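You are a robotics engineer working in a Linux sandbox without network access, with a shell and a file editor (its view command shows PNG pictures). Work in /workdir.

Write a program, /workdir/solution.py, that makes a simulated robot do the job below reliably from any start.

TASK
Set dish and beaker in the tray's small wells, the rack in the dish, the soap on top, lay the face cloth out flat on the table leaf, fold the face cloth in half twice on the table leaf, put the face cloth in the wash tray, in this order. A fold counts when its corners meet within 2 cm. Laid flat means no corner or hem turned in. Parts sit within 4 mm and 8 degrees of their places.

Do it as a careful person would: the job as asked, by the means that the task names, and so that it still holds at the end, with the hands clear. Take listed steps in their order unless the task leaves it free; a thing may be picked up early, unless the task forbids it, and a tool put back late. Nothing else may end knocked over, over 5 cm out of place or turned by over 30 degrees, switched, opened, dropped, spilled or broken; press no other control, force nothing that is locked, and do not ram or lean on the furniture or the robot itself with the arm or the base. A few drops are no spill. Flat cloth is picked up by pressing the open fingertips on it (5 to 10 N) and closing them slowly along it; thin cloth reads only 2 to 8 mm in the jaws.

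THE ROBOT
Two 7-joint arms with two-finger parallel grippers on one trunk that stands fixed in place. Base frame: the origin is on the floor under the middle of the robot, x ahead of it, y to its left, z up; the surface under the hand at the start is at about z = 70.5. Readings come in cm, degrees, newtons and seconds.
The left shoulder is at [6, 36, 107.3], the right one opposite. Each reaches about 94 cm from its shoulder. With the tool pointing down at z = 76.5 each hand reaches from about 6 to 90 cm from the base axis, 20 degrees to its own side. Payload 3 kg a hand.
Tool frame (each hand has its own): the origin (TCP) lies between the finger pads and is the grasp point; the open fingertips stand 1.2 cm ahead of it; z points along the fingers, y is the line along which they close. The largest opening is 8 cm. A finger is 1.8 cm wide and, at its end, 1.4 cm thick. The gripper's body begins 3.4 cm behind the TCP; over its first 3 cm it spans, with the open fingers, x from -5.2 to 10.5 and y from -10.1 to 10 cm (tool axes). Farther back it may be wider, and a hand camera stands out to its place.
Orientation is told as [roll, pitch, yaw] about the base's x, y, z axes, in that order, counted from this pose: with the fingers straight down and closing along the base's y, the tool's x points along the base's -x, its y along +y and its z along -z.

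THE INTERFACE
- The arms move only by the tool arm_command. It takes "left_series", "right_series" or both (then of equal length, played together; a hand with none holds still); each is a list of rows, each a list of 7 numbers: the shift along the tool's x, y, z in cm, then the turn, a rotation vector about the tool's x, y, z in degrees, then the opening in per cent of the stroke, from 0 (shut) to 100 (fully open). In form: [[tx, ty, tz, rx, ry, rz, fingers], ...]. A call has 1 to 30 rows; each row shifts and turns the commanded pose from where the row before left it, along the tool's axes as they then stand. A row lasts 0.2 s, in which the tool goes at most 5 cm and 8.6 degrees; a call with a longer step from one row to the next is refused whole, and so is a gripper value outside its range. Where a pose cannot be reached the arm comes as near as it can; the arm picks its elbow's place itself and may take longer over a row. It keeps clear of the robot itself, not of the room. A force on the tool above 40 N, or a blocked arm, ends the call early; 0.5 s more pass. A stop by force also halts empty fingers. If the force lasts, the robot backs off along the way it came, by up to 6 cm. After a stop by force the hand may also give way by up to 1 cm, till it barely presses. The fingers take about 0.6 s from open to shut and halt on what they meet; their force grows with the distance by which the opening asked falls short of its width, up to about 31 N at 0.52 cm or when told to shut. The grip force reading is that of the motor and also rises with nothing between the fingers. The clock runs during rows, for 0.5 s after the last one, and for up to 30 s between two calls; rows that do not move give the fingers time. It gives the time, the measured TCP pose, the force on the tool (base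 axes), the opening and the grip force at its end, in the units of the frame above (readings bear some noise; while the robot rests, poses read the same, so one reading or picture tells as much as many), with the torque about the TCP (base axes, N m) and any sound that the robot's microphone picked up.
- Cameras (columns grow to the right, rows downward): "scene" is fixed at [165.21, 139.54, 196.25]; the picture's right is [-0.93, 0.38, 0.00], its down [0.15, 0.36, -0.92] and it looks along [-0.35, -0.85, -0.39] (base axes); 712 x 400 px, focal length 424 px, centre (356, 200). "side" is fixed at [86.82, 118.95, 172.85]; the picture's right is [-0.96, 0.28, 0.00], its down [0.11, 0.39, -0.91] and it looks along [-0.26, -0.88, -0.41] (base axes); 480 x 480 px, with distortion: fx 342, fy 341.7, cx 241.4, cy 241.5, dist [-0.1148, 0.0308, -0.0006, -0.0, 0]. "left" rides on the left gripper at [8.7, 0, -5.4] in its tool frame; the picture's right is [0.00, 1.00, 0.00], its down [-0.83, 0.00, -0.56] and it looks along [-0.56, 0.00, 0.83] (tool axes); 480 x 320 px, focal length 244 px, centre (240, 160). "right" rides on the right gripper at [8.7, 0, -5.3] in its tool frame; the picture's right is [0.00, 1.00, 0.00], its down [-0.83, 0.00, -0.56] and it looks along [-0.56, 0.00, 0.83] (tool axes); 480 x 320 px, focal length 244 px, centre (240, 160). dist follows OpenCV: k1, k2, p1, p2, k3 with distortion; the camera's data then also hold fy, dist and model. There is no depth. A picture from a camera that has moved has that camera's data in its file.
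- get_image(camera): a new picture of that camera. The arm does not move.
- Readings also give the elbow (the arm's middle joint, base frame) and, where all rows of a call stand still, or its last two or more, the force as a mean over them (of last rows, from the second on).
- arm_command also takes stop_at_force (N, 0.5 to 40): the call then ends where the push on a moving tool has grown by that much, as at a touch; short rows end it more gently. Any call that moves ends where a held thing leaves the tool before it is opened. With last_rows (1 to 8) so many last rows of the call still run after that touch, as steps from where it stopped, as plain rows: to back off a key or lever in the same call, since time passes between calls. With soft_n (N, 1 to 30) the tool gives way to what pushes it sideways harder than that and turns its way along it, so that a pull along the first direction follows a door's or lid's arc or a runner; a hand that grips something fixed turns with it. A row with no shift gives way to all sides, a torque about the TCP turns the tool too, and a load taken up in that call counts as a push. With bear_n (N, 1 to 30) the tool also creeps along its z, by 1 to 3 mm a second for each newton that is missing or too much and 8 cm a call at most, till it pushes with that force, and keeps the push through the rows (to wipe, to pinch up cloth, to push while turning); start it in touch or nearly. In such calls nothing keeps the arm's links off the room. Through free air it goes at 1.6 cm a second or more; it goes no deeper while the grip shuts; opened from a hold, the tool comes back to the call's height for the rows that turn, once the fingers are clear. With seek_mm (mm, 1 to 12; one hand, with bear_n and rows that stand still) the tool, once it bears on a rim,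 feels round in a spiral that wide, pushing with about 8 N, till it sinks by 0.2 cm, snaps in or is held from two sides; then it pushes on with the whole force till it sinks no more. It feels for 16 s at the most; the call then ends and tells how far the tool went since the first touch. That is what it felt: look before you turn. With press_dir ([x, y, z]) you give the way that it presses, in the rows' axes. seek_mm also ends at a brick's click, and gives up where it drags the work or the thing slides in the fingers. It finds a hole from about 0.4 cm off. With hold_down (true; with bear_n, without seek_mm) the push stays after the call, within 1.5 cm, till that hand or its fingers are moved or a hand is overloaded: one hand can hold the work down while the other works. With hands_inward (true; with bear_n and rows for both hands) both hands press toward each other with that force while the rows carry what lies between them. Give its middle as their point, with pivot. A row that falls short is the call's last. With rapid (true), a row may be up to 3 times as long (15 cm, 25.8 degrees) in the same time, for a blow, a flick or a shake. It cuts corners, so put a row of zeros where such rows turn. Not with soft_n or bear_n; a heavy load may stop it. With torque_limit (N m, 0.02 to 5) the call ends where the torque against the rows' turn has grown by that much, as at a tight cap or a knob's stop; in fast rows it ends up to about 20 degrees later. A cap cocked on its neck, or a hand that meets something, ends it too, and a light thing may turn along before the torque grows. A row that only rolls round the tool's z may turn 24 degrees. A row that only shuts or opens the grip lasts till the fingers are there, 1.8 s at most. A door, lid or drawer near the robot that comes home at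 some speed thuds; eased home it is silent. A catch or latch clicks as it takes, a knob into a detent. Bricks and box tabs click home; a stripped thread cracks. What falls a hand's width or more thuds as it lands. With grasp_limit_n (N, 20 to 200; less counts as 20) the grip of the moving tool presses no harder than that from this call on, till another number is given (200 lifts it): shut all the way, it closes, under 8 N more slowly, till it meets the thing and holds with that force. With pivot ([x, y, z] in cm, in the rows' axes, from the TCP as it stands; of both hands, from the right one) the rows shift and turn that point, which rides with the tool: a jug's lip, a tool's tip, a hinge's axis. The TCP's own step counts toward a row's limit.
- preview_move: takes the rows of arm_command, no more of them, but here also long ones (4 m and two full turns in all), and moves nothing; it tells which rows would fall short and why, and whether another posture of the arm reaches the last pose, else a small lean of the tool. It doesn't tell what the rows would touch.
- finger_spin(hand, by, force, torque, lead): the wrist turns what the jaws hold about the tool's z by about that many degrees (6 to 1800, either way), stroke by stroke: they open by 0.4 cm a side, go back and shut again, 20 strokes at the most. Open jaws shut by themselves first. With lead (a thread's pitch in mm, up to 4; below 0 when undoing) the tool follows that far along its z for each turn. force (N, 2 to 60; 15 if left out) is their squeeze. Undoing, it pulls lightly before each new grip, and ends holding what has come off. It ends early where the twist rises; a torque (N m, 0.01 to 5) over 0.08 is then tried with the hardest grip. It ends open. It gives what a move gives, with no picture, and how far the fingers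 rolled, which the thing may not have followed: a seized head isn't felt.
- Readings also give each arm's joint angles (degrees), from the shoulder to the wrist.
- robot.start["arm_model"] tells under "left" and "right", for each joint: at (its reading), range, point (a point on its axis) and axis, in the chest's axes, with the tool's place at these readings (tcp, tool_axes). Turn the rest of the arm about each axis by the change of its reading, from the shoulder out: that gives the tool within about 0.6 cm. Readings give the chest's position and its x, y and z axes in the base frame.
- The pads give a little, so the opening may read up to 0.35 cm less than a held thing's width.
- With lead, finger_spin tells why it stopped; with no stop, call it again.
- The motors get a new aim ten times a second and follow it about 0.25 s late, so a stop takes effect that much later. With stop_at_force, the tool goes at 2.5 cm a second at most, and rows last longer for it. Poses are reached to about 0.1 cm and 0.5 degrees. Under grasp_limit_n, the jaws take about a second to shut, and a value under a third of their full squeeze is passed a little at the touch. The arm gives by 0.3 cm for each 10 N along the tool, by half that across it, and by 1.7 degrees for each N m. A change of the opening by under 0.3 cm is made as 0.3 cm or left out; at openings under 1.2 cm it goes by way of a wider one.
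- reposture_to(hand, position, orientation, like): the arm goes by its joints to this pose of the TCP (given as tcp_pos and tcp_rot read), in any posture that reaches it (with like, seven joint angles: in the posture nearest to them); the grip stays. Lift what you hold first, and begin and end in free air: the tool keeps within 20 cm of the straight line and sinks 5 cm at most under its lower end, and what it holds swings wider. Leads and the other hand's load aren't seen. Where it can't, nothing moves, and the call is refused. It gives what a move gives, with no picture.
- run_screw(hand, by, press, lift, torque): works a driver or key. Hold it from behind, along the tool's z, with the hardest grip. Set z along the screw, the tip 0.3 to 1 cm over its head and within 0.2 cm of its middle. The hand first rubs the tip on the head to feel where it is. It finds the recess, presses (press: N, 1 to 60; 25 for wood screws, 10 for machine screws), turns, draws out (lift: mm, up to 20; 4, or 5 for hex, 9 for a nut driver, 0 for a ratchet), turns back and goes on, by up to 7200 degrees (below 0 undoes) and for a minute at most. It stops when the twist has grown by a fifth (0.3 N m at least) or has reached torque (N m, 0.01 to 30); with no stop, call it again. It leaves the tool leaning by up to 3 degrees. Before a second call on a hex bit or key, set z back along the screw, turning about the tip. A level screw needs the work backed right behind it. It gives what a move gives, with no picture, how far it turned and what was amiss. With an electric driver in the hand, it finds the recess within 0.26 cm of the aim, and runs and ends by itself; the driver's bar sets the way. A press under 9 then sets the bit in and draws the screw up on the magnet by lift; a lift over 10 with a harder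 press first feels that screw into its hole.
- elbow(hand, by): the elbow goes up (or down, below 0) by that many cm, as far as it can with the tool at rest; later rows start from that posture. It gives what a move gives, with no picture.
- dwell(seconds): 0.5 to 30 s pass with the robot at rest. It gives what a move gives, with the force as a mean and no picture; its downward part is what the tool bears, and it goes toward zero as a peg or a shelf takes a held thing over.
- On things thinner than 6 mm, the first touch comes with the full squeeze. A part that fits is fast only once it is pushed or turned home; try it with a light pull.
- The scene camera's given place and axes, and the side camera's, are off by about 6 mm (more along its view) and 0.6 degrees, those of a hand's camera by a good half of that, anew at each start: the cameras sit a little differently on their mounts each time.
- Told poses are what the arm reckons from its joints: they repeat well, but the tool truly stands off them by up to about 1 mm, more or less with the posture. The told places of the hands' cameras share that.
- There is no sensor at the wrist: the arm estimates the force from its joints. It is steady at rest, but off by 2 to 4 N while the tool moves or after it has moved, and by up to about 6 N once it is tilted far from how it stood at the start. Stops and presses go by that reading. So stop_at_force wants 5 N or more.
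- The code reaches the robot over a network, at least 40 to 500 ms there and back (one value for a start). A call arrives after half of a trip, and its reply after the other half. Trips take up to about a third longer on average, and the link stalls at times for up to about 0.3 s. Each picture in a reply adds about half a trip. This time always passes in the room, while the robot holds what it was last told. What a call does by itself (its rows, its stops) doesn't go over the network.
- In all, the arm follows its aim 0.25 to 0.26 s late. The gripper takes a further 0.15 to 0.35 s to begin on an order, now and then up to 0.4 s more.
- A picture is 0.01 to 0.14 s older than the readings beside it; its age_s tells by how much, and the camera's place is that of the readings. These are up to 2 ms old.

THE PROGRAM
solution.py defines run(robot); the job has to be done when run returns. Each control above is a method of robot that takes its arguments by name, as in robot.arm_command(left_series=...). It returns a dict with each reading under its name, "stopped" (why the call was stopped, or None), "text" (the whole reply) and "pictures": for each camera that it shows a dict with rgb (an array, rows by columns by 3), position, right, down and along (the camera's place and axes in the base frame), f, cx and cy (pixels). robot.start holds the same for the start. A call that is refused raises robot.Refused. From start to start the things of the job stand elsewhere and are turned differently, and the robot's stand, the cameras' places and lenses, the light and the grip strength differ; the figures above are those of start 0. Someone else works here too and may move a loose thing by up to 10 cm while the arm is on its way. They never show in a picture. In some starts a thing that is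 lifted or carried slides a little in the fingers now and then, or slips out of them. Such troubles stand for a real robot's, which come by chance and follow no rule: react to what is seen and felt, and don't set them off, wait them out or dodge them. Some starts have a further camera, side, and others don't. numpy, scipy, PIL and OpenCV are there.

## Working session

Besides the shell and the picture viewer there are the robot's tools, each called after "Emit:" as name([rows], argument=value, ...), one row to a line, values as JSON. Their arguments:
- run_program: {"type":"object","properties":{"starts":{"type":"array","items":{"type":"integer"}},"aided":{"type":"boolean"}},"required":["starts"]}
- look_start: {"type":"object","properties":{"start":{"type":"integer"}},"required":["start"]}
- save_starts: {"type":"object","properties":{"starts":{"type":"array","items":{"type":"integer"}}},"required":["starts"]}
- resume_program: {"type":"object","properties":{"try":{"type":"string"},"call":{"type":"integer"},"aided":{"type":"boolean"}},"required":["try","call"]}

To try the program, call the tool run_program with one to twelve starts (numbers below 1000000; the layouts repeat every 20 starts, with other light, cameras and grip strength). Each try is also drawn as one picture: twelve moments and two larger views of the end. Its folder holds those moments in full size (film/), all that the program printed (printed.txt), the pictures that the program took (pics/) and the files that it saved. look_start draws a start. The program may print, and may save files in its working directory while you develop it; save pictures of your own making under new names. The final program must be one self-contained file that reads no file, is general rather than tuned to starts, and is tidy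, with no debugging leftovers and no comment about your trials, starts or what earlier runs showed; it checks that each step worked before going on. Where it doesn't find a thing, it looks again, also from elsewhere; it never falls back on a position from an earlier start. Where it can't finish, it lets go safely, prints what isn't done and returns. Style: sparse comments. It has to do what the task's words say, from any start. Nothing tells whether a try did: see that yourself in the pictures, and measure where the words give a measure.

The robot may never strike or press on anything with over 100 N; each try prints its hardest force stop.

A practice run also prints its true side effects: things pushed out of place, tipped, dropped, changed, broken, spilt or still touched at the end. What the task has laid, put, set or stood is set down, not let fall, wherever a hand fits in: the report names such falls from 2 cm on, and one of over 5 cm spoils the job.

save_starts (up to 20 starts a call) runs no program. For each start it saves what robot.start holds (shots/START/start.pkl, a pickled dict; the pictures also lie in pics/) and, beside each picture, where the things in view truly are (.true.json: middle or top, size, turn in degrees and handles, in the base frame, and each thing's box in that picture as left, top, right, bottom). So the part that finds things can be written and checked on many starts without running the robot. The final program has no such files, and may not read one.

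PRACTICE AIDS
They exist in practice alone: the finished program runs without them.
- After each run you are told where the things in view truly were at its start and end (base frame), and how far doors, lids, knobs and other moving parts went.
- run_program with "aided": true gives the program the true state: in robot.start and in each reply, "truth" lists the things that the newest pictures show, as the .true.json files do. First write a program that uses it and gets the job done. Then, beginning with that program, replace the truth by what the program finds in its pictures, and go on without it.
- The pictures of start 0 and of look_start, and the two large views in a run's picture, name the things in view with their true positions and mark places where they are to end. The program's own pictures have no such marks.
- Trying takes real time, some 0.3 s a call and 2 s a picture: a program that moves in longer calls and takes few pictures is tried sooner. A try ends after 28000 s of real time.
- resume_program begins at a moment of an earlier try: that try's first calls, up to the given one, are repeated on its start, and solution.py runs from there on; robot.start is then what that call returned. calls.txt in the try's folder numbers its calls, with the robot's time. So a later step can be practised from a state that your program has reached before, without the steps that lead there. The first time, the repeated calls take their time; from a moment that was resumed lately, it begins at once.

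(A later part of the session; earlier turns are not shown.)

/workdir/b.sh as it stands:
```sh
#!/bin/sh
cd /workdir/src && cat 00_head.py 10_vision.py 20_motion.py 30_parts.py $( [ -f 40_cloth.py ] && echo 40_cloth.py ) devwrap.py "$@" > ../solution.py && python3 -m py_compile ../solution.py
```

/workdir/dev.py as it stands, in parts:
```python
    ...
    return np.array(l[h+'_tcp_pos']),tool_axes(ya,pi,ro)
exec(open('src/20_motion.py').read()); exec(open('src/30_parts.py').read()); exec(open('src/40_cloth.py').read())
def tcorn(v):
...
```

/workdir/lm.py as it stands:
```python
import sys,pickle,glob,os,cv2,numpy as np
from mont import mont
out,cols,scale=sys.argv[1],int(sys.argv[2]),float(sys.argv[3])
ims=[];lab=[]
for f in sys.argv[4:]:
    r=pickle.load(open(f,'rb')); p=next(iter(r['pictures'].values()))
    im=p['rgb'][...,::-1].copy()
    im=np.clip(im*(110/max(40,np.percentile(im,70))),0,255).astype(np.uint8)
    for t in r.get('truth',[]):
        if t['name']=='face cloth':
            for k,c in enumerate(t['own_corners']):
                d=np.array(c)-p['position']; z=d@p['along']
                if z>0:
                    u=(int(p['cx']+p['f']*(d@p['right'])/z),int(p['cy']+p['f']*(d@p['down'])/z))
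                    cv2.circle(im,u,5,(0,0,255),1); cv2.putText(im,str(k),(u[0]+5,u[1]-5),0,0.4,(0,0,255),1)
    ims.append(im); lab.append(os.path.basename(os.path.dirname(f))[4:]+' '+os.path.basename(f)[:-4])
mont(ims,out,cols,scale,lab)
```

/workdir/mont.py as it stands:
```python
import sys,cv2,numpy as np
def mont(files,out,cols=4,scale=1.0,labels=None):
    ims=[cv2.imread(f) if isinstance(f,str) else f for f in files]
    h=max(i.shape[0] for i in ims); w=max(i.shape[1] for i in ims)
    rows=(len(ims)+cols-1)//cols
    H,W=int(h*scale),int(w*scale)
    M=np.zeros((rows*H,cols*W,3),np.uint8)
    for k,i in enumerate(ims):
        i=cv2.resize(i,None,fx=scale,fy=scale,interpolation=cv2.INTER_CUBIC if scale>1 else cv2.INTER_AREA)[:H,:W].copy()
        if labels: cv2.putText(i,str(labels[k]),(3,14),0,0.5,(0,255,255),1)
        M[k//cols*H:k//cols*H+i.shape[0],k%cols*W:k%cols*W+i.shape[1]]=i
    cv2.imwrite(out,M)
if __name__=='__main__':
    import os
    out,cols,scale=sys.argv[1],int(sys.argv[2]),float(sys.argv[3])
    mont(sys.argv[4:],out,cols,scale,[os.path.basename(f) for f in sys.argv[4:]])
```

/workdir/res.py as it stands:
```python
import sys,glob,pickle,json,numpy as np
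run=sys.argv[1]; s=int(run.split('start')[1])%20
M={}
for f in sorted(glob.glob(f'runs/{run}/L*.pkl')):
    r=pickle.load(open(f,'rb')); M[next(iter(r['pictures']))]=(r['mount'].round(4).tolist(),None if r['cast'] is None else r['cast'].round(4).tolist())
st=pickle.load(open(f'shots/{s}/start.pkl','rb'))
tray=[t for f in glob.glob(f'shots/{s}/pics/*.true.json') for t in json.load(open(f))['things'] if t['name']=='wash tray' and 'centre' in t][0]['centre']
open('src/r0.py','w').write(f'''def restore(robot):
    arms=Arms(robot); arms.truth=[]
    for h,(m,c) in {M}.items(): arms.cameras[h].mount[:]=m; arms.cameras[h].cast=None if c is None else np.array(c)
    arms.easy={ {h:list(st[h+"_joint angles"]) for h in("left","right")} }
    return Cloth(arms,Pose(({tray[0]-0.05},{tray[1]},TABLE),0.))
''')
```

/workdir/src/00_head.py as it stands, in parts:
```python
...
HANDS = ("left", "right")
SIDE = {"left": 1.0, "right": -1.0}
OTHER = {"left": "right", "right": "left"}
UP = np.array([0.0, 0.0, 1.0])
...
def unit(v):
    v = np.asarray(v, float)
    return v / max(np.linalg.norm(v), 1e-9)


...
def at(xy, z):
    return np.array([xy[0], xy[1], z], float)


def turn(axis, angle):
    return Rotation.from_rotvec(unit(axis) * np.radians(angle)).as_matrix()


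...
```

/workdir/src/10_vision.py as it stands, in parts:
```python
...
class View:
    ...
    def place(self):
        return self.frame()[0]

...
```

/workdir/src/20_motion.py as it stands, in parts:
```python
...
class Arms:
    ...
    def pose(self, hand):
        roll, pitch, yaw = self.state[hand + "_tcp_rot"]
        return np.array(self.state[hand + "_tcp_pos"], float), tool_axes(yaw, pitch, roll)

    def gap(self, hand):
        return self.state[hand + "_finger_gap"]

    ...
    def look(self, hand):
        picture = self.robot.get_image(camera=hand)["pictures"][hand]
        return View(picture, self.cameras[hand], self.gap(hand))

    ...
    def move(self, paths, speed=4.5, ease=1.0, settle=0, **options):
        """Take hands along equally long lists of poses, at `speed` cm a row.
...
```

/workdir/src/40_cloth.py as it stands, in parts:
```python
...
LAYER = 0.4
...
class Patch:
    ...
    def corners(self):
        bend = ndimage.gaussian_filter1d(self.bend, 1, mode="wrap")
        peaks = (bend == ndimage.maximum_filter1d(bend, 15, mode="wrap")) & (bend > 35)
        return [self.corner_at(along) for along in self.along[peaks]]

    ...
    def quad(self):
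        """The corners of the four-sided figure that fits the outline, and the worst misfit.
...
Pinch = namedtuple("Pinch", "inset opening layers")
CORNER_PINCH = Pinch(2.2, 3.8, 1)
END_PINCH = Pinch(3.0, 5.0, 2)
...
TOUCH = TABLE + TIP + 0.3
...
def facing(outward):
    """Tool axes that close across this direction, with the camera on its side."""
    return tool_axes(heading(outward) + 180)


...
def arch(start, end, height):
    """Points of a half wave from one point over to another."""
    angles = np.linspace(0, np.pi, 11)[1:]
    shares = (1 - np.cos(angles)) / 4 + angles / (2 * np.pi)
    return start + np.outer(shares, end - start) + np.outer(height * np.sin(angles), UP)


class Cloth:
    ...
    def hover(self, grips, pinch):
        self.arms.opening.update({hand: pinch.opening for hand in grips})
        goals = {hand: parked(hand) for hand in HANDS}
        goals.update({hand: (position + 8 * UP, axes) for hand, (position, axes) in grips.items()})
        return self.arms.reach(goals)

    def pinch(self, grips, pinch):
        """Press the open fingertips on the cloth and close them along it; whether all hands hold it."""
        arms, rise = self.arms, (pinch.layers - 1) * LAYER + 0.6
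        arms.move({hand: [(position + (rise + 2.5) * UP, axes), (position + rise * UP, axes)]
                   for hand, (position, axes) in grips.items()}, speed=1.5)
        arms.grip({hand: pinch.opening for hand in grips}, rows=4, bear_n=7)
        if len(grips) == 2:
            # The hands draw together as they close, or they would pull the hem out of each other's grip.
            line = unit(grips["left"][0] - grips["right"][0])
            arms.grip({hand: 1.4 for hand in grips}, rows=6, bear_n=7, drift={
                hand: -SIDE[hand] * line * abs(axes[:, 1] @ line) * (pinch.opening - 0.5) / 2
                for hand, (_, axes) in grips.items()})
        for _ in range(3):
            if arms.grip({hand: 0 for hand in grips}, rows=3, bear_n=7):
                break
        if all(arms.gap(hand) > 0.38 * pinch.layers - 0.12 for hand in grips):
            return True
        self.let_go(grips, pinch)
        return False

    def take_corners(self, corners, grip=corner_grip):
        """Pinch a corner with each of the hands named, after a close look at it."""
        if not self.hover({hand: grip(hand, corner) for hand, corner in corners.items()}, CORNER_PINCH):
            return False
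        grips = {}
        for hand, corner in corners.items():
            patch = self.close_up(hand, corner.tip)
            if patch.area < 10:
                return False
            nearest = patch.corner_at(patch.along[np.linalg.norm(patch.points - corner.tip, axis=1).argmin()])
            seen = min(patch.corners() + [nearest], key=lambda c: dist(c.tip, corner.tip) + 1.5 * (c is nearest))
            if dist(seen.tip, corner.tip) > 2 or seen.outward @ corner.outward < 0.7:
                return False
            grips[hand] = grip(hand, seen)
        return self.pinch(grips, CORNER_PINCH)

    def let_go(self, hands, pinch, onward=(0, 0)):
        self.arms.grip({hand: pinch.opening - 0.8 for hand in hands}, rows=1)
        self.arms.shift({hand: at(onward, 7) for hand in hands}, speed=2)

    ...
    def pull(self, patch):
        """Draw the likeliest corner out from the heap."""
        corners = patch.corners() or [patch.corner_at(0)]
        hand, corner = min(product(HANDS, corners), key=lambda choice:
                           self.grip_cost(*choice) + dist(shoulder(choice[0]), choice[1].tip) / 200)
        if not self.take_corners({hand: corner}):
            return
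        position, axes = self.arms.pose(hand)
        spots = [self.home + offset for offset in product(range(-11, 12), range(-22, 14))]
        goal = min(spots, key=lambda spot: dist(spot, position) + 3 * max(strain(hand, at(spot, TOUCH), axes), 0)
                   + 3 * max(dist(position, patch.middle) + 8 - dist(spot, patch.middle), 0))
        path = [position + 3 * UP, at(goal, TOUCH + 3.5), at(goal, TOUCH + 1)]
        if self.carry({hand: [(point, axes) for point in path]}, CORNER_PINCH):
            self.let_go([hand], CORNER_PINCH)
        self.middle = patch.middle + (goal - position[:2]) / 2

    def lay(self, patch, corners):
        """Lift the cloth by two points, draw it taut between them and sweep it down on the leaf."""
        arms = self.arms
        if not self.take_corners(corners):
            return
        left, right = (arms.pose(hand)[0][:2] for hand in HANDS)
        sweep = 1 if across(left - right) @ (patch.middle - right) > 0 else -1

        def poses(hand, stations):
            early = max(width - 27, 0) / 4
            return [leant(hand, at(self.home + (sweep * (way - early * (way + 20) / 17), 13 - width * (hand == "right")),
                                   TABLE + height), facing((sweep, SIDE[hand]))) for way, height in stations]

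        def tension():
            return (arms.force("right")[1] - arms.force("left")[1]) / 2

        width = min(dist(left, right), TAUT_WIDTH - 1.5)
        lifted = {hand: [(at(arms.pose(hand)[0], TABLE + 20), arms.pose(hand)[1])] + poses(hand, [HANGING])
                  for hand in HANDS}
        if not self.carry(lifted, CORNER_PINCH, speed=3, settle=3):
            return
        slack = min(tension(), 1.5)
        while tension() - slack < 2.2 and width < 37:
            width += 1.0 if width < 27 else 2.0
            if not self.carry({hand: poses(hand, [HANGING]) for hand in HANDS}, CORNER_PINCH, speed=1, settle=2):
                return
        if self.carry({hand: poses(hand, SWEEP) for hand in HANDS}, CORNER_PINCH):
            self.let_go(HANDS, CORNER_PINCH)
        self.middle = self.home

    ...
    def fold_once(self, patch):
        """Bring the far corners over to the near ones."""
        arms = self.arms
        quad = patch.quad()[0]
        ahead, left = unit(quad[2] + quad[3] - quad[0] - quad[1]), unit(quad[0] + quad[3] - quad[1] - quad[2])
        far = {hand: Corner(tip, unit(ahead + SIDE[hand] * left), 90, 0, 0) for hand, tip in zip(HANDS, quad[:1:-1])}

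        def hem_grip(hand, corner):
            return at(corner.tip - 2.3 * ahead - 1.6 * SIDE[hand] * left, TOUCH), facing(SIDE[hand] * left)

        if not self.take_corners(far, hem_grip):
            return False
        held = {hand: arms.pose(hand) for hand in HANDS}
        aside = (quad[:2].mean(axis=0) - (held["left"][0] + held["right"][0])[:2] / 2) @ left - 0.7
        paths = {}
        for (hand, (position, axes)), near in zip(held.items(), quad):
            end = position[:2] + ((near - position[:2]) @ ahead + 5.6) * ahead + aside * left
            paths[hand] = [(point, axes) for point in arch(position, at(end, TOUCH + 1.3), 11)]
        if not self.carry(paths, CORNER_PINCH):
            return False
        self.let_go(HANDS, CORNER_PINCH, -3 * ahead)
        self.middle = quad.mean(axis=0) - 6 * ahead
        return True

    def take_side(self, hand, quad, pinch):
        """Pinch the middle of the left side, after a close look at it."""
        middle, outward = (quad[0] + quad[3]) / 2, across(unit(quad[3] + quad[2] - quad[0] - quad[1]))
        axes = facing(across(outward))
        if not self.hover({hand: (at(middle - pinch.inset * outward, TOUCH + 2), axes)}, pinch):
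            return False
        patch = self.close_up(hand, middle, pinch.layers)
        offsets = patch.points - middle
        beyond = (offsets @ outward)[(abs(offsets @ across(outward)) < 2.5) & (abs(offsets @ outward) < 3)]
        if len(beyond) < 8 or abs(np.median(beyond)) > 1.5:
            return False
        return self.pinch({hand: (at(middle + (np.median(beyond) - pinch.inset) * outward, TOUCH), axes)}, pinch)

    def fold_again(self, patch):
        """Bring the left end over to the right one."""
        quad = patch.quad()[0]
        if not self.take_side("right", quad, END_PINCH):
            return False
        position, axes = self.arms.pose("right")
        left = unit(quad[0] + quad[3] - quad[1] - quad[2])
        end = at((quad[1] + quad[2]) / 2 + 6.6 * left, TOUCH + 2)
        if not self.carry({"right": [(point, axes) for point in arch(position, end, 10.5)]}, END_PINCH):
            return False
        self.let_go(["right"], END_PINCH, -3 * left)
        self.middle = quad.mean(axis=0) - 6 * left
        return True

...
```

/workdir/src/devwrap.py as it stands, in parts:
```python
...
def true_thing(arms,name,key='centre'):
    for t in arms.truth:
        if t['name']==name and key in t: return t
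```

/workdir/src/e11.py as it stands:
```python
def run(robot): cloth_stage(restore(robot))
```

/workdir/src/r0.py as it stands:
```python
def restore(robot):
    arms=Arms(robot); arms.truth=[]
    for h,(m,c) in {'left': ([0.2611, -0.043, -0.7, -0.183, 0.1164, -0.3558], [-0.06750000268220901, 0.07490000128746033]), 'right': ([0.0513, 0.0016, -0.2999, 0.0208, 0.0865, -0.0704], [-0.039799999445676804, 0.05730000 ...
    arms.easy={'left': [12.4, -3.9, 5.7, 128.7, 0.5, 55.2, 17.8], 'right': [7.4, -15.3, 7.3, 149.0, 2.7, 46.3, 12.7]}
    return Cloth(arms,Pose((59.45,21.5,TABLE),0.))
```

View /workdir/v/a.png

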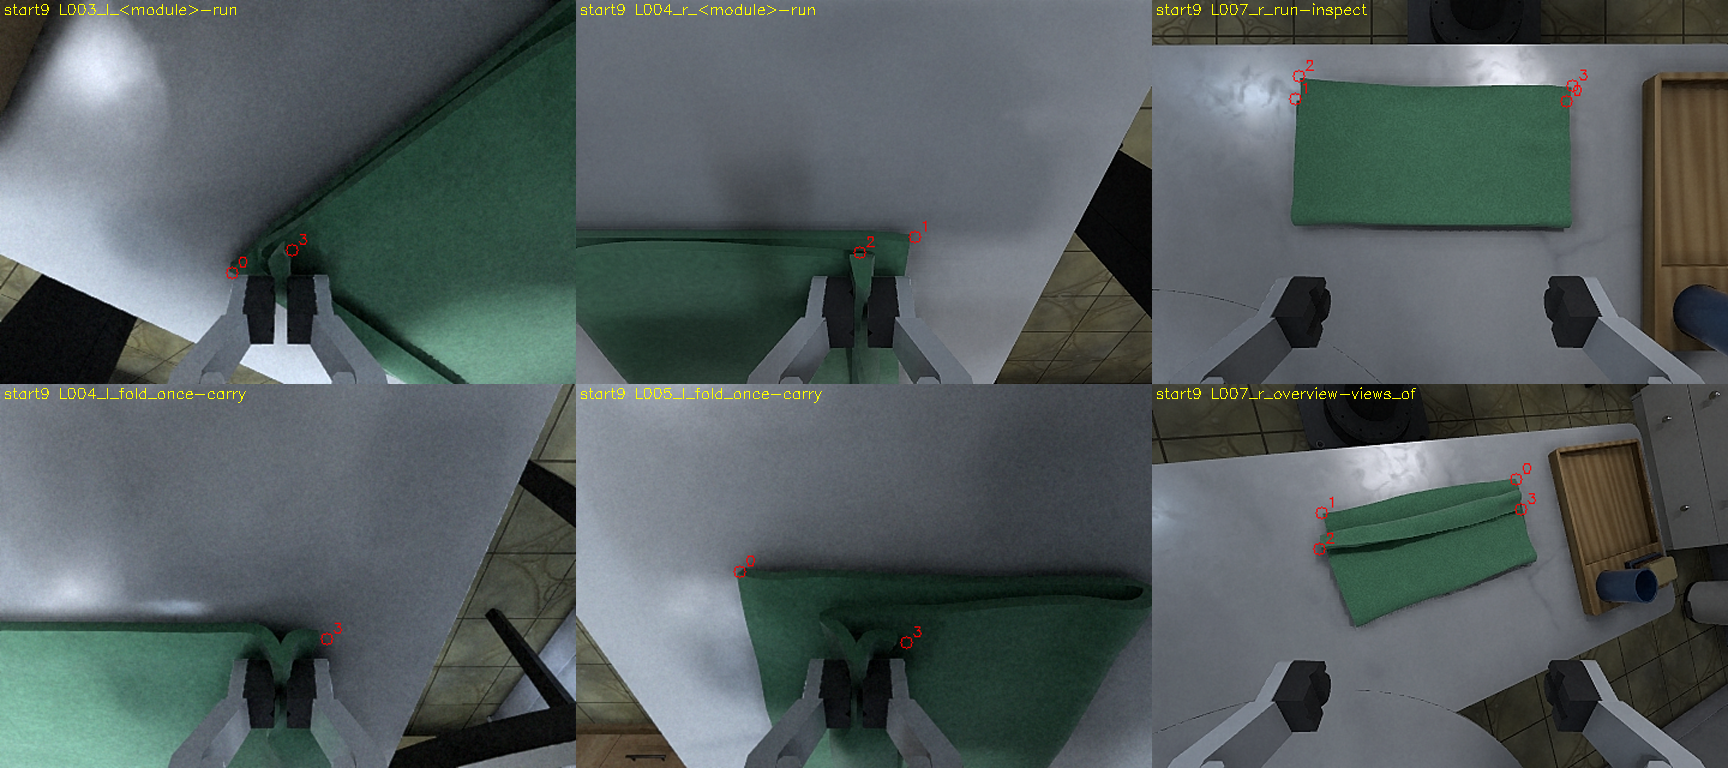

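View /workdir/runs/014_start9/film/05_346s.png

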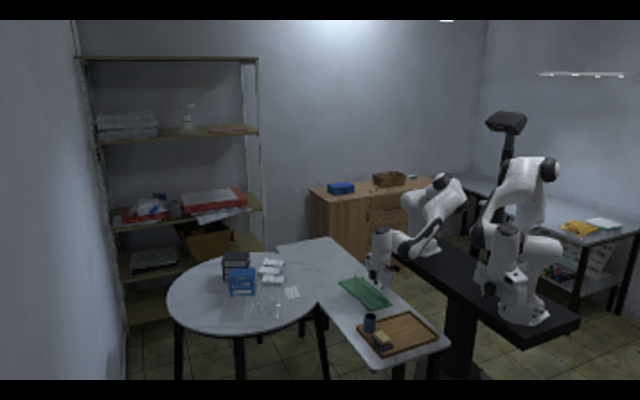

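```bash
cd /workdir && cat > src/e12.py <<'EOF'
import os
RUN=int(os.path.basename(os.getcwd())[:3])
def tc(arms): return np.array(true_thing(arms,'face cloth','own_corners')['own_corners'])
VAR={15:dict(inset=1.7,op=3.8,path='arch',tilt=0,short=4.2),
     16:dict(inset=1.7,op=3.8,path='low',tilt=0,short=4.2),
     17:dict(inset=2.3,op=3.8,path='low',tilt=30,short=4.2),
     18:dict(inset=1.3,op=3.0,path='low',tilt=0,short=3.5)}
def run(robot):
    v=VAR[RUN]; cl=restore(robot); arms=cl.arms
    arms.look('right'); C=tc(arms)
    pin=Pinch(v['inset'],v['op'],1)
    G={h:(at(c[:2]-(v['inset'],1.6*SIDE[h]),TOUCH),facing((0,SIDE[h]))) for h,c in zip(HANDS,C[:1:-1])}
    cl.hover(G,pin); ok=cl.pinch(G,pin); arms.look('left'); arms.look('right'); C=tc(arms)
    print(v,ok,[arms.gap(h) for h in HANDS],'held',C.tolist())
    P={}
    for h,near in zip(HANDS,C):
        p,ax=arms.pose(h); e=np.array([near[0]+v['short'],near[1]-1.6*SIDE[h]-0.5])
        if v['path']=='arch': pts=arch(p,at(e,TOUCH+1.3),11)
        else: pts=[at(p[:2]+s*(e-p[:2]),TOUCH+z) for s,z in((.04,3),(.15,6),(.3,8),(.45,8),(.6,6),(.75,3.5),(.88,2.0),(1,1.3+v['tilt']/20))]
        P[h]=[(q,turn([0,1,0],-v['tilt']*min(1,(k+1)/len(pts)*1.2))@ax) for k,q in enumerate(pts)]
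    print(arms.move(P,speed=2.2),[arms.pose(h)[0].tolist() for h in HANDS]); arms.look('left'); arms.look('right'); print('over',tc(arms).tolist())
    cl.let_go(HANDS,pin); arms.look('left'); arms.look('right'); C=tc(arms); print('end',C.tolist(),(C[3]-C[0]).round(1),(C[2]-C[1]).round(1))
EOF
python3 res.py 014_start9; ./b.sh r0.py clog.py e12.py
```

```text
(no output)
```

Emit:
resume_program(try="007_start9", call=197, aided=true)

```text
start 9: the program ran to its end; ended at 336 s after 15 calls; force stops 0; side effects: none; picture: runs/015_start9/film.png
truly, at the start (base frame, cm): soap dish middle [74.5, 3.1, 71.7], turned -87.0 degrees; soap rack middle [71.1, -10.3, 71.3], turned -92.0 degrees; bar of soap middle [64.7, -27.7, 71.6], turned 164.0 degrees; beaker middle [65.5, -0.6, 74.5], turned -108.0 degrees; face cloth middle [52.0, -9.5, 72.3], its own corners [[46.8, 2.7, 70.8], [44.0, -9.1, 70.9], [53.6, -23.3, 70.8], [56.1, 2.4, 70.9]], 36% lying open; table leaf top [60.5, -24.5, 70.5], turned -90.0 degrees; wash tray top [55.5, 21.5, 71.1], turned -90.0 degrees; wash tray middle [59.5, 21.5, 71.5], turned -90.0 degrees
truly, at the end (base frame, cm): soap dish middle [69.7, 25.4, 72.3], turned -90.0 degrees; soap rack middle [69.8, 25.5, 73.1], turned 90.0 degrees; bar of soap middle [69.8, 25.6, 75.0], turned -89.0 degrees; beaker middle [69.8, 15.8, 75.1], turned -115.0 degrees; face cloth middle [54.9, -12.1, 71.1], its own corners [[47.8, 2.9, 70.8], [48.1, -26.8, 71.0], [48.2, -27.0, 71.8], [47.9, 2.6, 72.4]], 51% lying open; table leaf top [60.5, -24.5, 70.5], turned -90.0 degrees; wash tray top [55.4, 21.5, 71.1], turned -90.0 degrees; wash tray middle [59.4, 21.5, 71.5], turned -90.0 degrees; cotton wipe middle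 [89.0, -28.3, 70.7], its own corners [[84.9, -33.3, 70.6], [91.4, -34.0, 70.8], [93.0, -23.3, 70.6], [86.5, -22.6, 70.7]], 100% lying open; cotton wipe middle [92.6, -40.3, 72.6], its own corners [[93.0, -44.6, 72.4], [96.3, -38.8, 72.4], [96.4, -38.5, 72.6], [93.2, -44.3, 72.7]], 57% lying open
{'inset': 1.7, 'op': 3.8, 'path': 'arch', 'tilt': 0, 'short': 4.2} True [0.66, 0.68] held [[47.9, 2.9, 70.8], [47.7, -27.0, 71.0], [74.4, -26.6, 71.3], [74.7, 2.1, 70.8]]
True [[51.94, 0.81, 72.95], [51.88, -25.89, 73.04]]
over [[47.8, 2.8, 70.8], [48.1, -26.9, 71.0], [52.0, -27.6, 72.2], [52.0, 2.5, 71.7]]
end [[47.8, 2.9, 70.8], [48.1, -26.8, 71.0], [48.2, -27.0, 71.8], [47.9, 2.6, 72.4]] [ 0.1 -0.3  1.6] [ 0.1 -0.2  0.8]
```

Emit:
resume_program(try="007_start9", call=197, aided=true)

```text
start 9: the program ran to its end; ended at 337 s after 15 calls; force stops 0; side effects: none; picture: runs/016_start9/film.png
truly, at the start (base frame, cm): soap dish middle [74.5, 3.1, 71.7], turned -87.0 degrees; soap rack middle [71.1, -10.3, 71.3], turned -92.0 degrees; bar of soap middle [64.7, -27.7, 71.6], turned 164.0 degrees; beaker middle [65.5, -0.6, 74.5], turned -108.0 degrees; face cloth middle [52.0, -9.5, 72.3], its own corners [[46.8, 2.7, 70.8], [44.0, -9.1, 70.9], [53.6, -23.3, 70.8], [56.1, 2.4, 70.9]], 36% lying open; table leaf top [60.5, -24.5, 70.5], turned -90.0 degrees; wash tray top [55.5, 21.5, 71.1], turned -90.0 degrees; wash tray middle [59.5, 21.5, 71.5], turned -90.0 degrees
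truly, at the end (base frame, cm): soap dish middle [69.7, 25.4, 72.3], turned -90.0 degrees; soap rack middle [69.8, 25.5, 73.1], turned 90.0 degrees; bar of soap middle [69.8, 25.6, 75.0], turned -89.0 degrees; beaker middle [69.8, 15.8, 75.1], turned -115.0 degrees; face cloth middle [54.6, -12.3, 71.1], its own corners [[46.4, 2.7, 70.8], [46.5, -27.1, 71.0], [48.5, -27.2, 71.8], [49.0, 2.1, 71.9]], 55% lying open; table leaf top [60.5, -24.5, 70.5], turned -90.0 degrees; wash tray top [55.4, 21.5, 71.1], turned -90.0 degrees; wash tray middle [59.4, 21.5, 71.5], turned -90.0 degrees; cotton wipe middle [89.0, -28.3, 70.7], its own corners [[84.9, -33.3, 70.6], [91.4, -34.0, 70.8], [93.0, -23.3, 70.6], [86.5, -22.6, 70.7]], 100% lying open; cotton wipe middle [92.6, -40.3, 72.6], its own corners [[93.0, -44.6, 72.4], [96.3, -38.8, 72.4], [96.4, -38.5, 72.6], [93.2, -44.3, 72.7]], 57% lying open
{'inset': 1.7, 'op': 3.8, 'path': 'low', 'tilt': 0, 'short': 4.2} True [0.47, 0.49] held [[48.0, 3.0, 70.8], [47.8, -26.9, 71.0], [74.2, -26.7, 71.4], [74.6, 2.1, 71.0]]
True [[52.06, 0.88, 72.93], [51.9, -25.82, 72.93]]
over [[46.4, 2.8, 70.8], [46.5, -26.8, 71.0], [52.1, -27.6, 72.1], [52.2, 2.5, 71.8]]
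end [[46.4, 2.7, 70.8], [46.5, -27.1, 71.0], [48.5, -27.2, 71.8], [49.0, 2.1, 71.9]] [ 2.6 -0.6  1.1] [ 2.  -0.1  0.8]
```

Emit:
resume_program(try="007_start9", call=197, aided=true)

```text
start 9: the program ran to its end; ended at 331 s after 16 calls; force stops 0; side effects: none; picture: runs/017_start9/film.png
truly, at the start (base frame, cm): soap dish middle [74.5, 3.1, 71.7], turned -87.0 degrees; soap rack middle [71.1, -10.3, 71.3], turned -92.0 degrees; bar of soap middle [64.7, -27.7, 71.6], turned 164.0 degrees; beaker middle [65.5, -0.6, 74.5], turned -108.0 degrees; face cloth middle [52.0, -9.5, 72.3], its own corners [[46.8, 2.7, 70.8], [44.0, -9.1, 70.9], [53.6, -23.3, 70.8], [56.1, 2.4, 70.9]], 36% lying open; table leaf top [60.5, -24.5, 70.5], turned -90.0 degrees; wash tray top [55.5, 21.5, 71.1], turned -90.0 degrees; wash tray middle [59.5, 21.5, 71.5], turned -90.0 degrees
truly, at the end (base frame, cm): soap dish middle [69.7, 25.4, 72.3], turned -90.0 degrees; soap rack middle [69.8, 25.5, 73.1], turned 90.0 degrees; bar of soap middle [69.8, 25.6, 75.0], turned -89.0 degrees; beaker middle [69.8, 15.8, 75.1], turned -115.0 degrees; face cloth middle [55.1, -12.1, 71.1], its own corners [[48.1, 3.0, 70.8], [47.8, -26.9, 70.9], [48.2, -27.0, 71.5], [48.2, 2.6, 71.5]], 52% lying open; table leaf top [60.5, -24.5, 70.5], turned -90.0 degrees; wash tray top [55.4, 21.5, 71.1], turned -90.0 degrees; wash tray middle [59.4, 21.5, 71.5], turned -90.0 degrees; cotton wipe middle [89.0, -28.3, 70.7], its own corners [[84.9, -33.3, 70.6], [91.4, -34.0, 70.8], [93.0, -23.3, 70.6], [86.5, -22.6, 70.7]], 100% lying open; cotton wipe middle [92.6, -40.3, 72.6], its own corners [[93.0, -44.6, 72.4], [96.3, -38.8, 72.4], [96.4, -38.5, 72.6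], [93.2, -44.3, 72.7]], 57% lying open; cotton wipe middle [92.2, -40.1, 72.1], its own corners [[91.7, -35.9, 72.1], [88.5, -41.7, 72.0], [88.4, -41.9, 72.2], [91.6, -36.1, 72.4]], 57% lying open; cotton wipe middle [92.5, -40.4, 71.5], its own corners [[93.1, -44.6, 71.4], [96.2, -38.8, 71.3], [96.3, -38.6, 71.6], [93.2, -44.4, 71.6]], 57% lying open; cotton wipe middle [92.2, -40.2, 71.0], its own corners [[91.7, -36.0, 70.9], [88.5, -41.8, 70.8], [88.4, -42.0, 71.1], [91.6, -36.2, 71.1]], 57% lying open
{'inset': 2.3, 'op': 3.8, 'path': 'low', 'tilt': 30, 'short': 4.2} True [0.42, 0.42] held [[48.1, 3.0, 70.8], [47.8, -26.9, 71.0], [74.7, -26.6, 70.7], [75.2, 2.0, 70.7]]
True [[52.19, 0.98, 74.48], [52.0, -25.82, 74.63]]
over [[48.1, 3.0, 70.8], [47.8, -26.9, 71.0], [53.8, -27.3, 73.0], [54.2, 2.6, 72.9]]
end [[48.1, 3.0, 70.8], [47.8, -26.9, 70.9], [48.2, -27.0, 71.5], [48.2, 2.6, 71.5]] [ 0.1 -0.4  0.7] [ 0.4 -0.1  0.6]
```

Emit:
resume_program(try="007_start9", call=197, aided=true)

```text
start 9: the program ran to its end; ended at 334 s after 15 calls; force stops 0; side effects: none; picture: runs/018_start9/film.png
truly, at the start (base frame, cm): soap dish middle [74.5, 3.1, 71.7], turned -87.0 degrees; soap rack middle [71.1, -10.3, 71.3], turned -92.0 degrees; bar of soap middle [64.7, -27.7, 71.6], turned 164.0 degrees; beaker middle [65.5, -0.6, 74.5], turned -108.0 degrees; face cloth middle [52.0, -9.5, 72.3], its own corners [[46.8, 2.7, 70.8], [44.0, -9.1, 70.9], [53.6, -23.3, 70.8], [56.1, 2.4, 70.9]], 36% lying open; table leaf top [60.5, -24.5, 70.5], turned -90.0 degrees; wash tray top [55.5, 21.5, 71.1], turned -90.0 degrees; wash tray middle [59.5, 21.5, 71.5], turned -90.0 degrees
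truly, at the end (base frame, cm): soap dish middle [69.7, 25.4, 72.3], turned -90.0 degrees; soap rack middle [69.8, 25.5, 73.1], turned 90.0 degrees; bar of soap middle [69.8, 25.6, 75.0], turned -89.0 degrees; beaker middle [69.8, 15.8, 75.1], turned -115.0 degrees; face cloth middle [53.9, -12.2, 71.1], its own corners [[45.6, 2.8, 70.8], [45.7, -26.9, 71.0], [48.4, -27.2, 71.6], [48.5, 2.5, 71.9]], 55% lying open; table leaf top [60.5, -24.5, 70.5], turned -90.0 degrees; wash tray top [55.4, 21.5, 71.1], turned -90.0 degrees; wash tray middle [59.4, 21.5, 71.5], turned -90.0 degrees; cotton wipe middle [89.0, -28.3, 70.7], its own corners [[84.9, -33.3, 70.6], [91.4, -34.0, 70.8], [93.0, -23.3, 70.6], [86.5, -22.6, 70.7]], 100% lying open; cotton wipe middle [92.6, -40.3, 72.6], its own corners [[93.0, -44.6, 72.4], [96.3, -38.8, 72.4], [96.4, -38.5, 72.6], [93.2, -44.3, 72.7]], 57% lying open
{'inset': 1.3, 'op': 3.0, 'path': 'low', 'tilt': 0, 'short': 3.5} True [0.42, 0.43] held [[47.6, 3.0, 70.8], [47.3, -26.9, 71.0], [74.7, -26.2, 72.0], [74.9, 2.1, 70.8]]
True [[51.07, 0.89, 72.9], [50.73, -25.79, 72.86]]
over [[45.5, 2.7, 70.8], [45.6, -26.8, 71.0], [51.0, -27.1, 72.8], [51.1, 2.4, 71.6]]
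end [[45.6, 2.8, 70.8], [45.7, -26.9, 71.0], [48.4, -27.2, 71.6], [48.5, 2.5, 71.9]] [ 2.9 -0.3  1.1] [ 2.7 -0.3  0.6]
```

```bash
cd /workdir; python3 lm.py v/a.png 4 1.0 $(for r in 015 016 017 018; do ls runs/${r}_start9/L00[1356]*; done)
```

```text
(no output)
```

View /workdir/v/a.png

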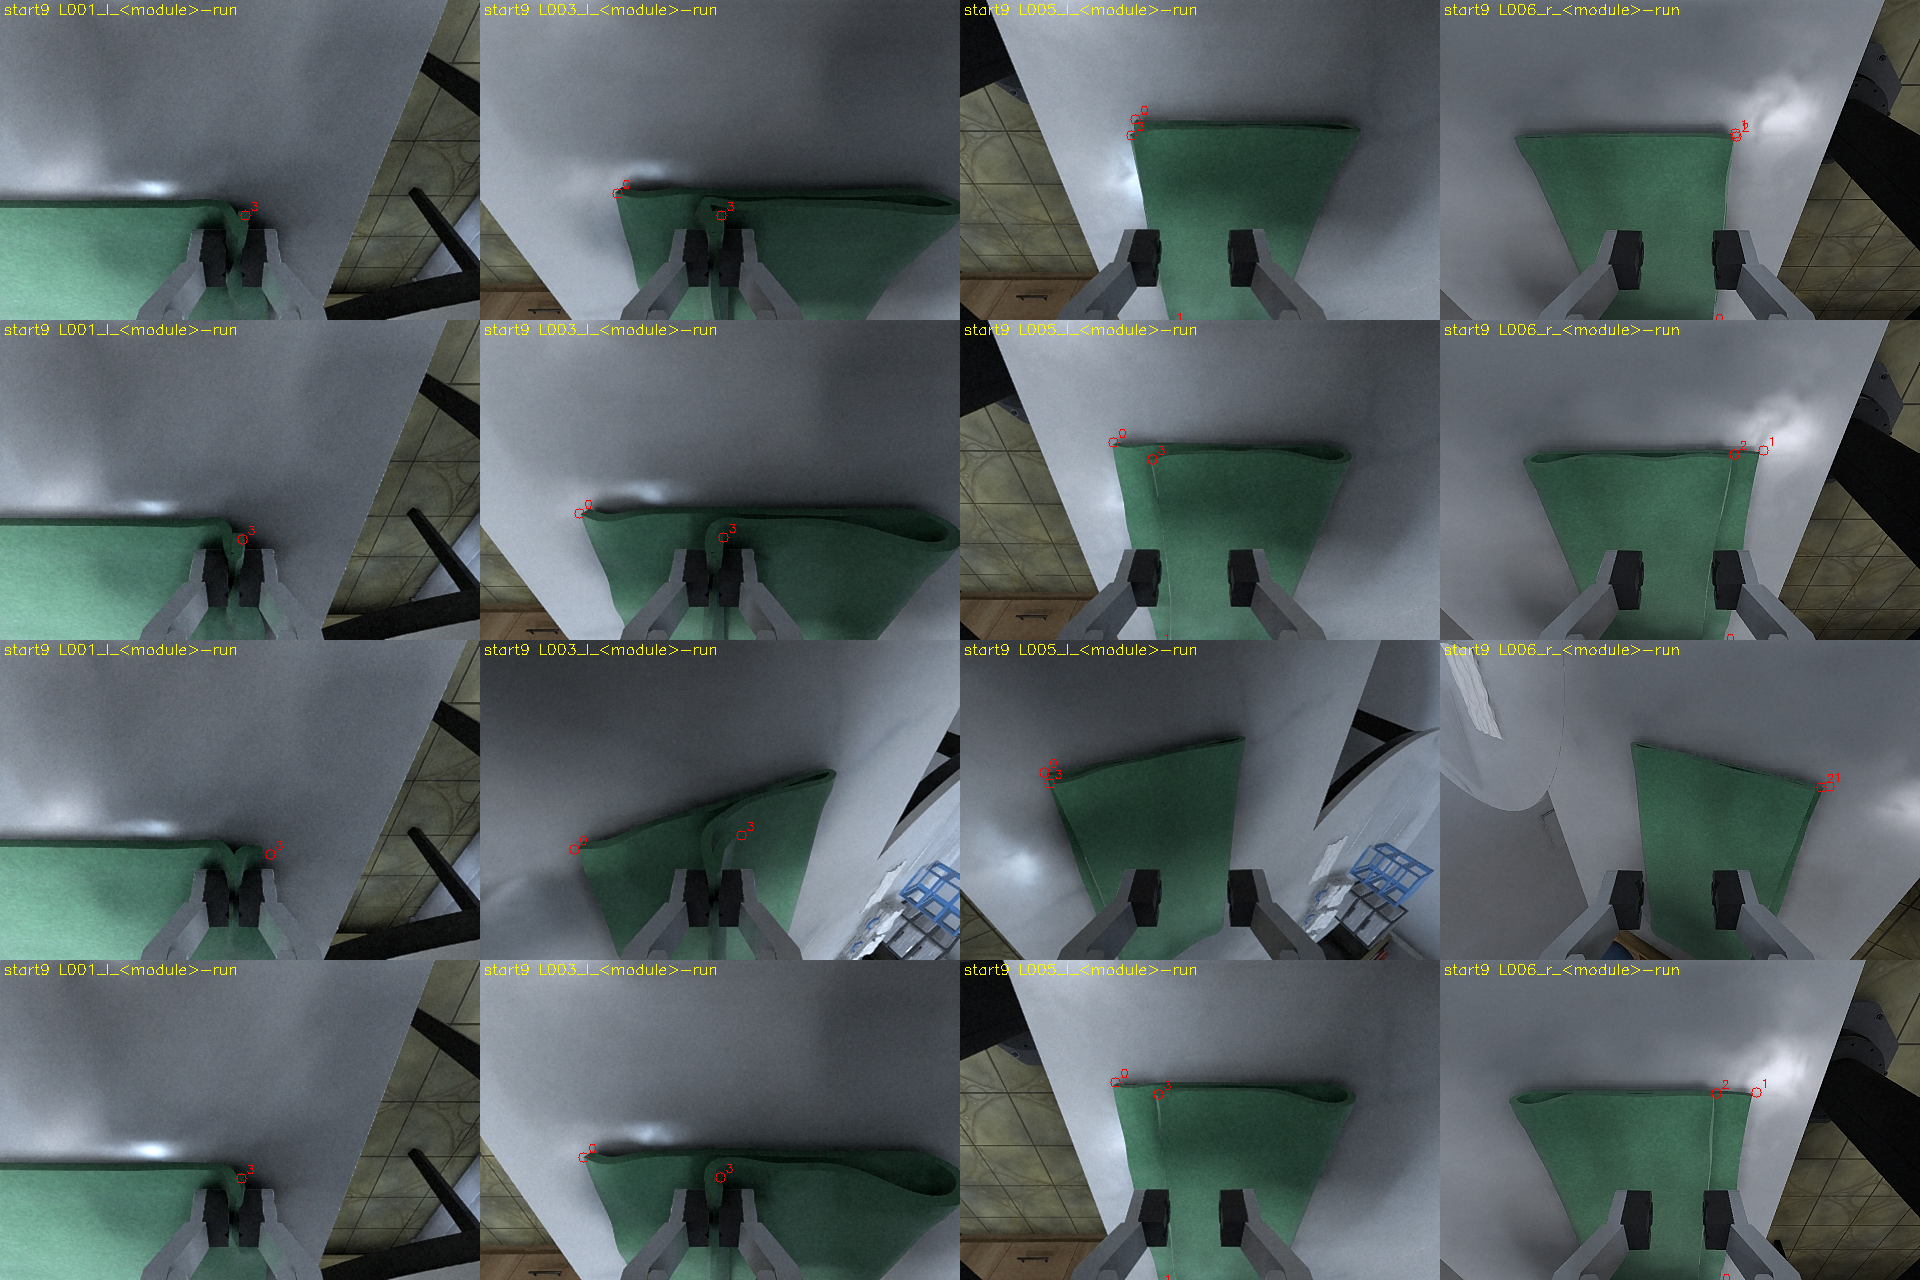

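```bash
cd /workdir
python3 - <<'EOF'
s=open('src/e12.py').read()
s=s.replace("18:dict(inset=1.3,op=3.0,path='low',tilt=0,short=3.5)}","""19:dict(inset=2.2,op=3.8,path='arch',tilt=0,short=4.2),
 20:dict(inset=1.2,op=3.8,path='arch',tilt=0,short=3.7),
 21:dict(inset=1.7,op=3.8,path='arch',tilt=0,short=4.0,anchor=1)}""")
s=s.replace("arch(p,at(e,TOUCH+1.3),11)","arch(p,at(e,TOUCH+2.6),10.5)").replace("-1.6*SIDE[h]-0.5]","-1.6*SIDE[h]-1.0]")
s=s.replace("    cl.hover(G,pin);","""    if v.get('anchor'):
        g=arms.grip
        def grip(o,rows=3,drift=None,**k):
            if drift: drift={h:np.array([-(v['op']-0.5)/2,0,0]) for h in o}
            return g(o,rows,drift,**k)
        arms.grip=grip
    cl.hover(G,pin);""")
open('src/e12.py','w').write(s)
EOF
./b.sh r0.py clog.py e12.py
```

```text
(no output)
```

Emit:
resume_program(try="007_start9", call=197, aided=true)

```text
start 9: the program ran to its end; ended at 333 s after 16 calls; force stops 0; side effects: none; picture: runs/019_start9/film.png
truly, at the start (base frame, cm): soap dish middle [74.5, 3.1, 71.7], turned -87.0 degrees; soap rack middle [71.1, -10.3, 71.3], turned -92.0 degrees; bar of soap middle [64.7, -27.7, 71.6], turned 164.0 degrees; beaker middle [65.5, -0.6, 74.5], turned -108.0 degrees; face cloth middle [52.0, -9.5, 72.3], its own corners [[46.8, 2.7, 70.8], [44.0, -9.1, 70.9], [53.6, -23.3, 70.8], [56.1, 2.4, 70.9]], 36% lying open; table leaf top [60.5, -24.5, 70.5], turned -90.0 degrees; wash tray top [55.5, 21.5, 71.1], turned -90.0 degrees; wash tray middle [59.5, 21.5, 71.5], turned -90.0 degrees
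truly, at the end (base frame, cm): soap dish middle [69.7, 25.4, 72.3], turned -90.0 degrees; soap rack middle [69.8, 25.5, 73.1], turned 90.0 degrees; bar of soap middle [69.8, 25.6, 75.0], turned -89.0 degrees; beaker middle [69.8, 15.8, 75.1], turned -115.0 degrees; face cloth middle [54.5, -12.4, 71.1], its own corners [[48.0, 2.9, 70.8], [47.7, -26.8, 70.9], [47.4, -27.7, 71.4], [46.6, 1.9, 70.8]], 52% lying open; table leaf top [60.5, -24.5, 70.5], turned -90.0 degrees; wash tray top [55.4, 21.5, 71.1], turned -90.0 degrees; wash tray middle [59.4, 21.5, 71.5], turned -90.0 degrees; cotton wipe middle [89.0, -28.3, 70.7], its own corners [[84.9, -33.3, 70.6], [91.4, -34.0, 70.8], [93.0, -23.3, 70.6], [86.5, -22.6, 70.7]], 100% lying open; cotton wipe middle [92.6, -40.3, 72.6], its own corners [[93.0, -44.6, 72.4], [96.3, -38.8, 72.4], [96.4, -38.5, 72.6], [93.2, -44.3, 72.7]], 57% lying open
{'inset': 2.2, 'op': 3.8, 'path': 'arch', 'tilt': 0, 'short': 4.2} True [0.42, 0.44] held [[48.1, 3.0, 70.8], [47.9, -26.9, 71.0], [74.7, -26.6, 70.6], [75.2, 2.1, 70.7]]
True [[52.22, 0.43, 74.08], [52.12, -26.36, 74.42]]
over [[48.1, 2.9, 70.8], [47.7, -26.8, 71.0], [53.0, -28.0, 72.2], [53.2, 2.0, 71.8]]
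end [[48.0, 2.9, 70.8], [47.7, -26.8, 70.9], [47.4, -27.7, 71.4], [46.6, 1.9, 70.8]] [-1.4 -1.   0. ] [-0.3 -0.9  0.5]
```

Emit:
resume_program(try="007_start9", call=197, aided=true)

```text
start 9: the program ran to its end; ended at 332 s after 15 calls; force stops 0; side effects: none; picture: runs/020_start9/film.png
truly, at the start (base frame, cm): soap dish middle [74.5, 3.1, 71.7], turned -87.0 degrees; soap rack middle [71.1, -10.3, 71.3], turned -92.0 degrees; bar of soap middle [64.7, -27.7, 71.6], turned 164.0 degrees; beaker middle [65.5, -0.6, 74.5], turned -108.0 degrees; face cloth middle [52.0, -9.5, 72.3], its own corners [[46.8, 2.7, 70.8], [44.0, -9.1, 70.9], [53.6, -23.3, 70.8], [56.1, 2.4, 70.9]], 36% lying open; table leaf top [60.5, -24.5, 70.5], turned -90.0 degrees; wash tray top [55.5, 21.5, 71.1], turned -90.0 degrees; wash tray middle [59.5, 21.5, 71.5], turned -90.0 degrees
truly, at the end (base frame, cm): soap dish middle [69.7, 25.4, 72.3], turned -90.0 degrees; soap rack middle [69.8, 25.5, 73.1], turned 90.0 degrees; bar of soap middle [69.8, 25.6, 75.0], turned -89.0 degrees; beaker middle [69.8, 15.8, 75.1], turned -115.0 degrees; face cloth middle [54.5, -12.3, 71.1], its own corners [[47.9, 3.0, 70.8], [47.6, -26.8, 71.0], [47.8, -27.7, 71.8], [46.6, 2.0, 71.7]], 51% lying open; table leaf top [60.5, -24.5, 70.5], turned -90.0 degrees; wash tray top [55.4, 21.5, 71.1], turned -90.0 degrees; wash tray middle [59.4, 21.5, 71.5], turned -90.0 degrees; cotton wipe middle [89.0, -28.3, 70.7], its own corners [[84.9, -33.3, 70.6], [91.4, -34.0, 70.8], [93.0, -23.3, 70.6], [86.5, -22.6, 70.7]], 100% lying open; cotton wipe middle [92.6, -40.3, 72.6], its own corners [[93.0, -44.6, 72.4], [96.3, -38.8, 72.4], [96.4, -38.5, 72.6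], [93.2, -44.3, 72.7]], 57% lying open
{'inset': 1.2, 'op': 3.8, 'path': 'arch', 'tilt': 0, 'short': 3.7} True [0.43, 0.42] held [[47.9, 3.0, 70.8], [47.7, -26.9, 71.0], [74.6, -26.5, 71.1], [75.0, 2.1, 70.8]]
True [[51.46, 0.32, 74.17], [51.27, -26.36, 74.23]]
over [[47.9, 2.9, 70.8], [47.6, -26.9, 71.0], [51.4, -27.9, 73.4], [51.6, 1.9, 73.0]]
end [[47.9, 3.0, 70.8], [47.6, -26.8, 71.0], [47.8, -27.7, 71.8], [46.6, 2.0, 71.7]] [-1.3 -1.   0.9] [ 0.2 -0.9  0.8]
```

Emit:
resume_program(try="007_start9", call=197, aided=true)

```text
start 9: the program ran to its end; ended at 330 s after 15 calls; force stops 0; side effects: none; picture: runs/021_start9/film.png
truly, at the start (base frame, cm): soap dish middle [74.5, 3.1, 71.7], turned -87.0 degrees; soap rack middle [71.1, -10.3, 71.3], turned -92.0 degrees; bar of soap middle [64.7, -27.7, 71.6], turned 164.0 degrees; beaker middle [65.5, -0.6, 74.5], turned -108.0 degrees; face cloth middle [52.0, -9.5, 72.3], its own corners [[46.8, 2.7, 70.8], [44.0, -9.1, 70.9], [53.6, -23.3, 70.8], [56.1, 2.4, 70.9]], 36% lying open; table leaf top [60.5, -24.5, 70.5], turned -90.0 degrees; wash tray top [55.5, 21.5, 71.1], turned -90.0 degrees; wash tray middle [59.5, 21.5, 71.5], turned -90.0 degrees
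truly, at the end (base frame, cm): soap dish middle [69.7, 25.4, 72.3], turned -90.0 degrees; soap rack middle [69.8, 25.5, 73.1], turned 90.0 degrees; bar of soap middle [69.8, 25.6, 75.0], turned -89.0 degrees; beaker middle [69.8, 15.8, 75.1], turned -115.0 degrees; face cloth middle [53.3, -12.6, 71.1], its own corners [[46.4, 2.6, 70.8], [46.5, -27.1, 71.0], [47.0, -28.4, 71.7], [45.0, 1.3, 71.8]], 52% lying open; table leaf top [60.5, -24.5, 70.5], turned -90.0 degrees; wash tray top [55.4, 21.5, 71.1], turned -90.0 degrees; wash tray middle [59.4, 21.5, 71.5], turned -90.0 degrees; cotton wipe middle [89.0, -28.3, 70.7], its own corners [[84.9, -33.3, 70.6], [91.4, -34.0, 70.8], [93.0, -23.3, 70.6], [86.5, -22.6, 70.7]], 100% lying open; cotton wipe middle [92.6, -40.3, 72.6], its own corners [[93.0, -44.6, 72.4], [96.3, -38.8, 72.4], [96.4, -38.5, 72.6], [93.2, -44.3, 72.7]], 57% lying open
{'inset': 1.7, 'op': 3.8, 'path': 'arch', 'tilt': 0, 'short': 4.0, 'anchor': 1} True [0.45, 0.51] held [[46.5, 2.7, 70.8], [46.5, -27.1, 71.0], [72.7, -26.6, 71.1], [73.0, 2.1, 70.8]]
True [[50.36, 0.02, 74.16], [50.41, -26.58, 74.36]]
over [[46.5, 2.7, 70.8], [46.5, -27.1, 71.0], [50.6, -28.3, 73.4], [50.4, 1.6, 72.9]]
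end [[46.4, 2.6, 70.8], [46.5, -27.1, 71.0], [47.0, -28.4, 71.7], [45.0, 1.3, 71.8]] [-1.4 -1.3  1. ] [ 0.5 -1.3  0.7]
```

```bash
cd /workdir
python3 - <<'EOF'
s=open('src/40_cloth.py').read()
old=s[s.index("    def pinch(self, grips, pinch):"):s.index("    def take_corners(")]
new='''    def pinch(self, grips, pinch, inward):
        """Press the open fingertips on the cloth and close them along it; whether all hands hold it.

        The hands give way inward as they close, so that the rest of the cloth stays where it is.
        """
        arms, rise = self.arms, (pinch.layers - 1) * LAYER + 0.6
        arms.move({hand: [(position + (rise + 2.5) * UP, axes), (position + rise * UP, axes)]
                   for hand, (position, axes) in grips.items()}, speed=1.5)
        arms.grip({hand: pinch.opening for hand in grips}, rows=4, bear_n=7)
        stroke = (pinch.opening - 0.5 * pinch.layers) / 2
        arms.grip({hand: 1.0 + 0.4 * pinch.layers for hand in grips}, rows=6, bear_n=7, drift={
            hand: at(inward[hand], 0) * abs(axes[:2, 1] @ inward[hand]) * stroke for hand, (_, axes) in grips.items()})
        for _ in range(3):
            if arms.grip({hand: 0 for hand in grips}, rows=3, bear_n=7):
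                break
        if all(arms.gap(hand) > 0.38 * pinch.layers - 0.12 for hand in grips):
            return True
        self.let_go(grips, pinch)
        return False

'''
s=s.replace(old,new)
s=s.replace("def take_corners(self, corners, grip=corner_grip):","def take_corners(self, corners, inward, grip=corner_grip):")
s=s.replace("return self.pinch(grips, CORNER_PINCH)","return self.pinch(grips, CORNER_PINCH, inward)")
s=s.replace("if not self.take_corners({hand: corner}):","if not self.take_corners({hand: corner}, {hand: -corner.outward}):")
s=s.replace("""        if not self.take_corners(corners):
""","""        if not self.take_corners(corners, {hand: unit(corners[OTHER[hand]].tip - corners[hand].tip) for hand in HANDS}):
""")
s=s.replace("corner.tip - 2.3 * ahead","corner.tip - 1.6 * ahead").replace("self.take_corners(far, hem_grip)","self.take_corners(far, {hand: -ahead for hand in HANDS}, hem_grip)")
s=s.replace("@ left - 0.7","@ left - 0.4").replace("@ ahead + 5.6) * ahead","@ ahead + 4.4) * ahead").replace("arch(position, at(end, TOUCH + 1.3), 11)","arch(position, at(end, TOUCH + 2.6), 10.5)")
s=s.replace("self.let_go(HANDS, CORNER_PINCH, -3 * ahead)","self.let_go(HANDS, CORNER_PINCH)")
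s=s.replace("outward, TOUCH), axes)}, pinch)\n\n    def fold_again","outward, TOUCH), axes)}, pinch,\n                          {hand: -outward})\n\n    def fold_again")
s=s.replace("""        end = at((quad[1] + quad[2]) / 2 + 6.6 * left, TOUCH + 2)""","""        end = at((quad[1] + quad[2]) / 2 + 5.6 * left, TOUCH + 3.2)""").replace("arch(position, end, 10.5)","arch(position, end, 10)").replace('self.let_go(["right"], END_PINCH, -3 * left)','self.let_go(["right"], END_PINCH)')
s=s.replace("def let_go(self, hands, pinch, onward=(0, 0)):","def let_go(self, hands, pinch):").replace("{hand: at(onward, 7) for hand in hands}","{hand: 7 * UP for hand in hands}")
open('src/40_cloth.py','w').write(s)
EOF
./b.sh r0.py clog.py e11.py
```

```text
(no output)
```

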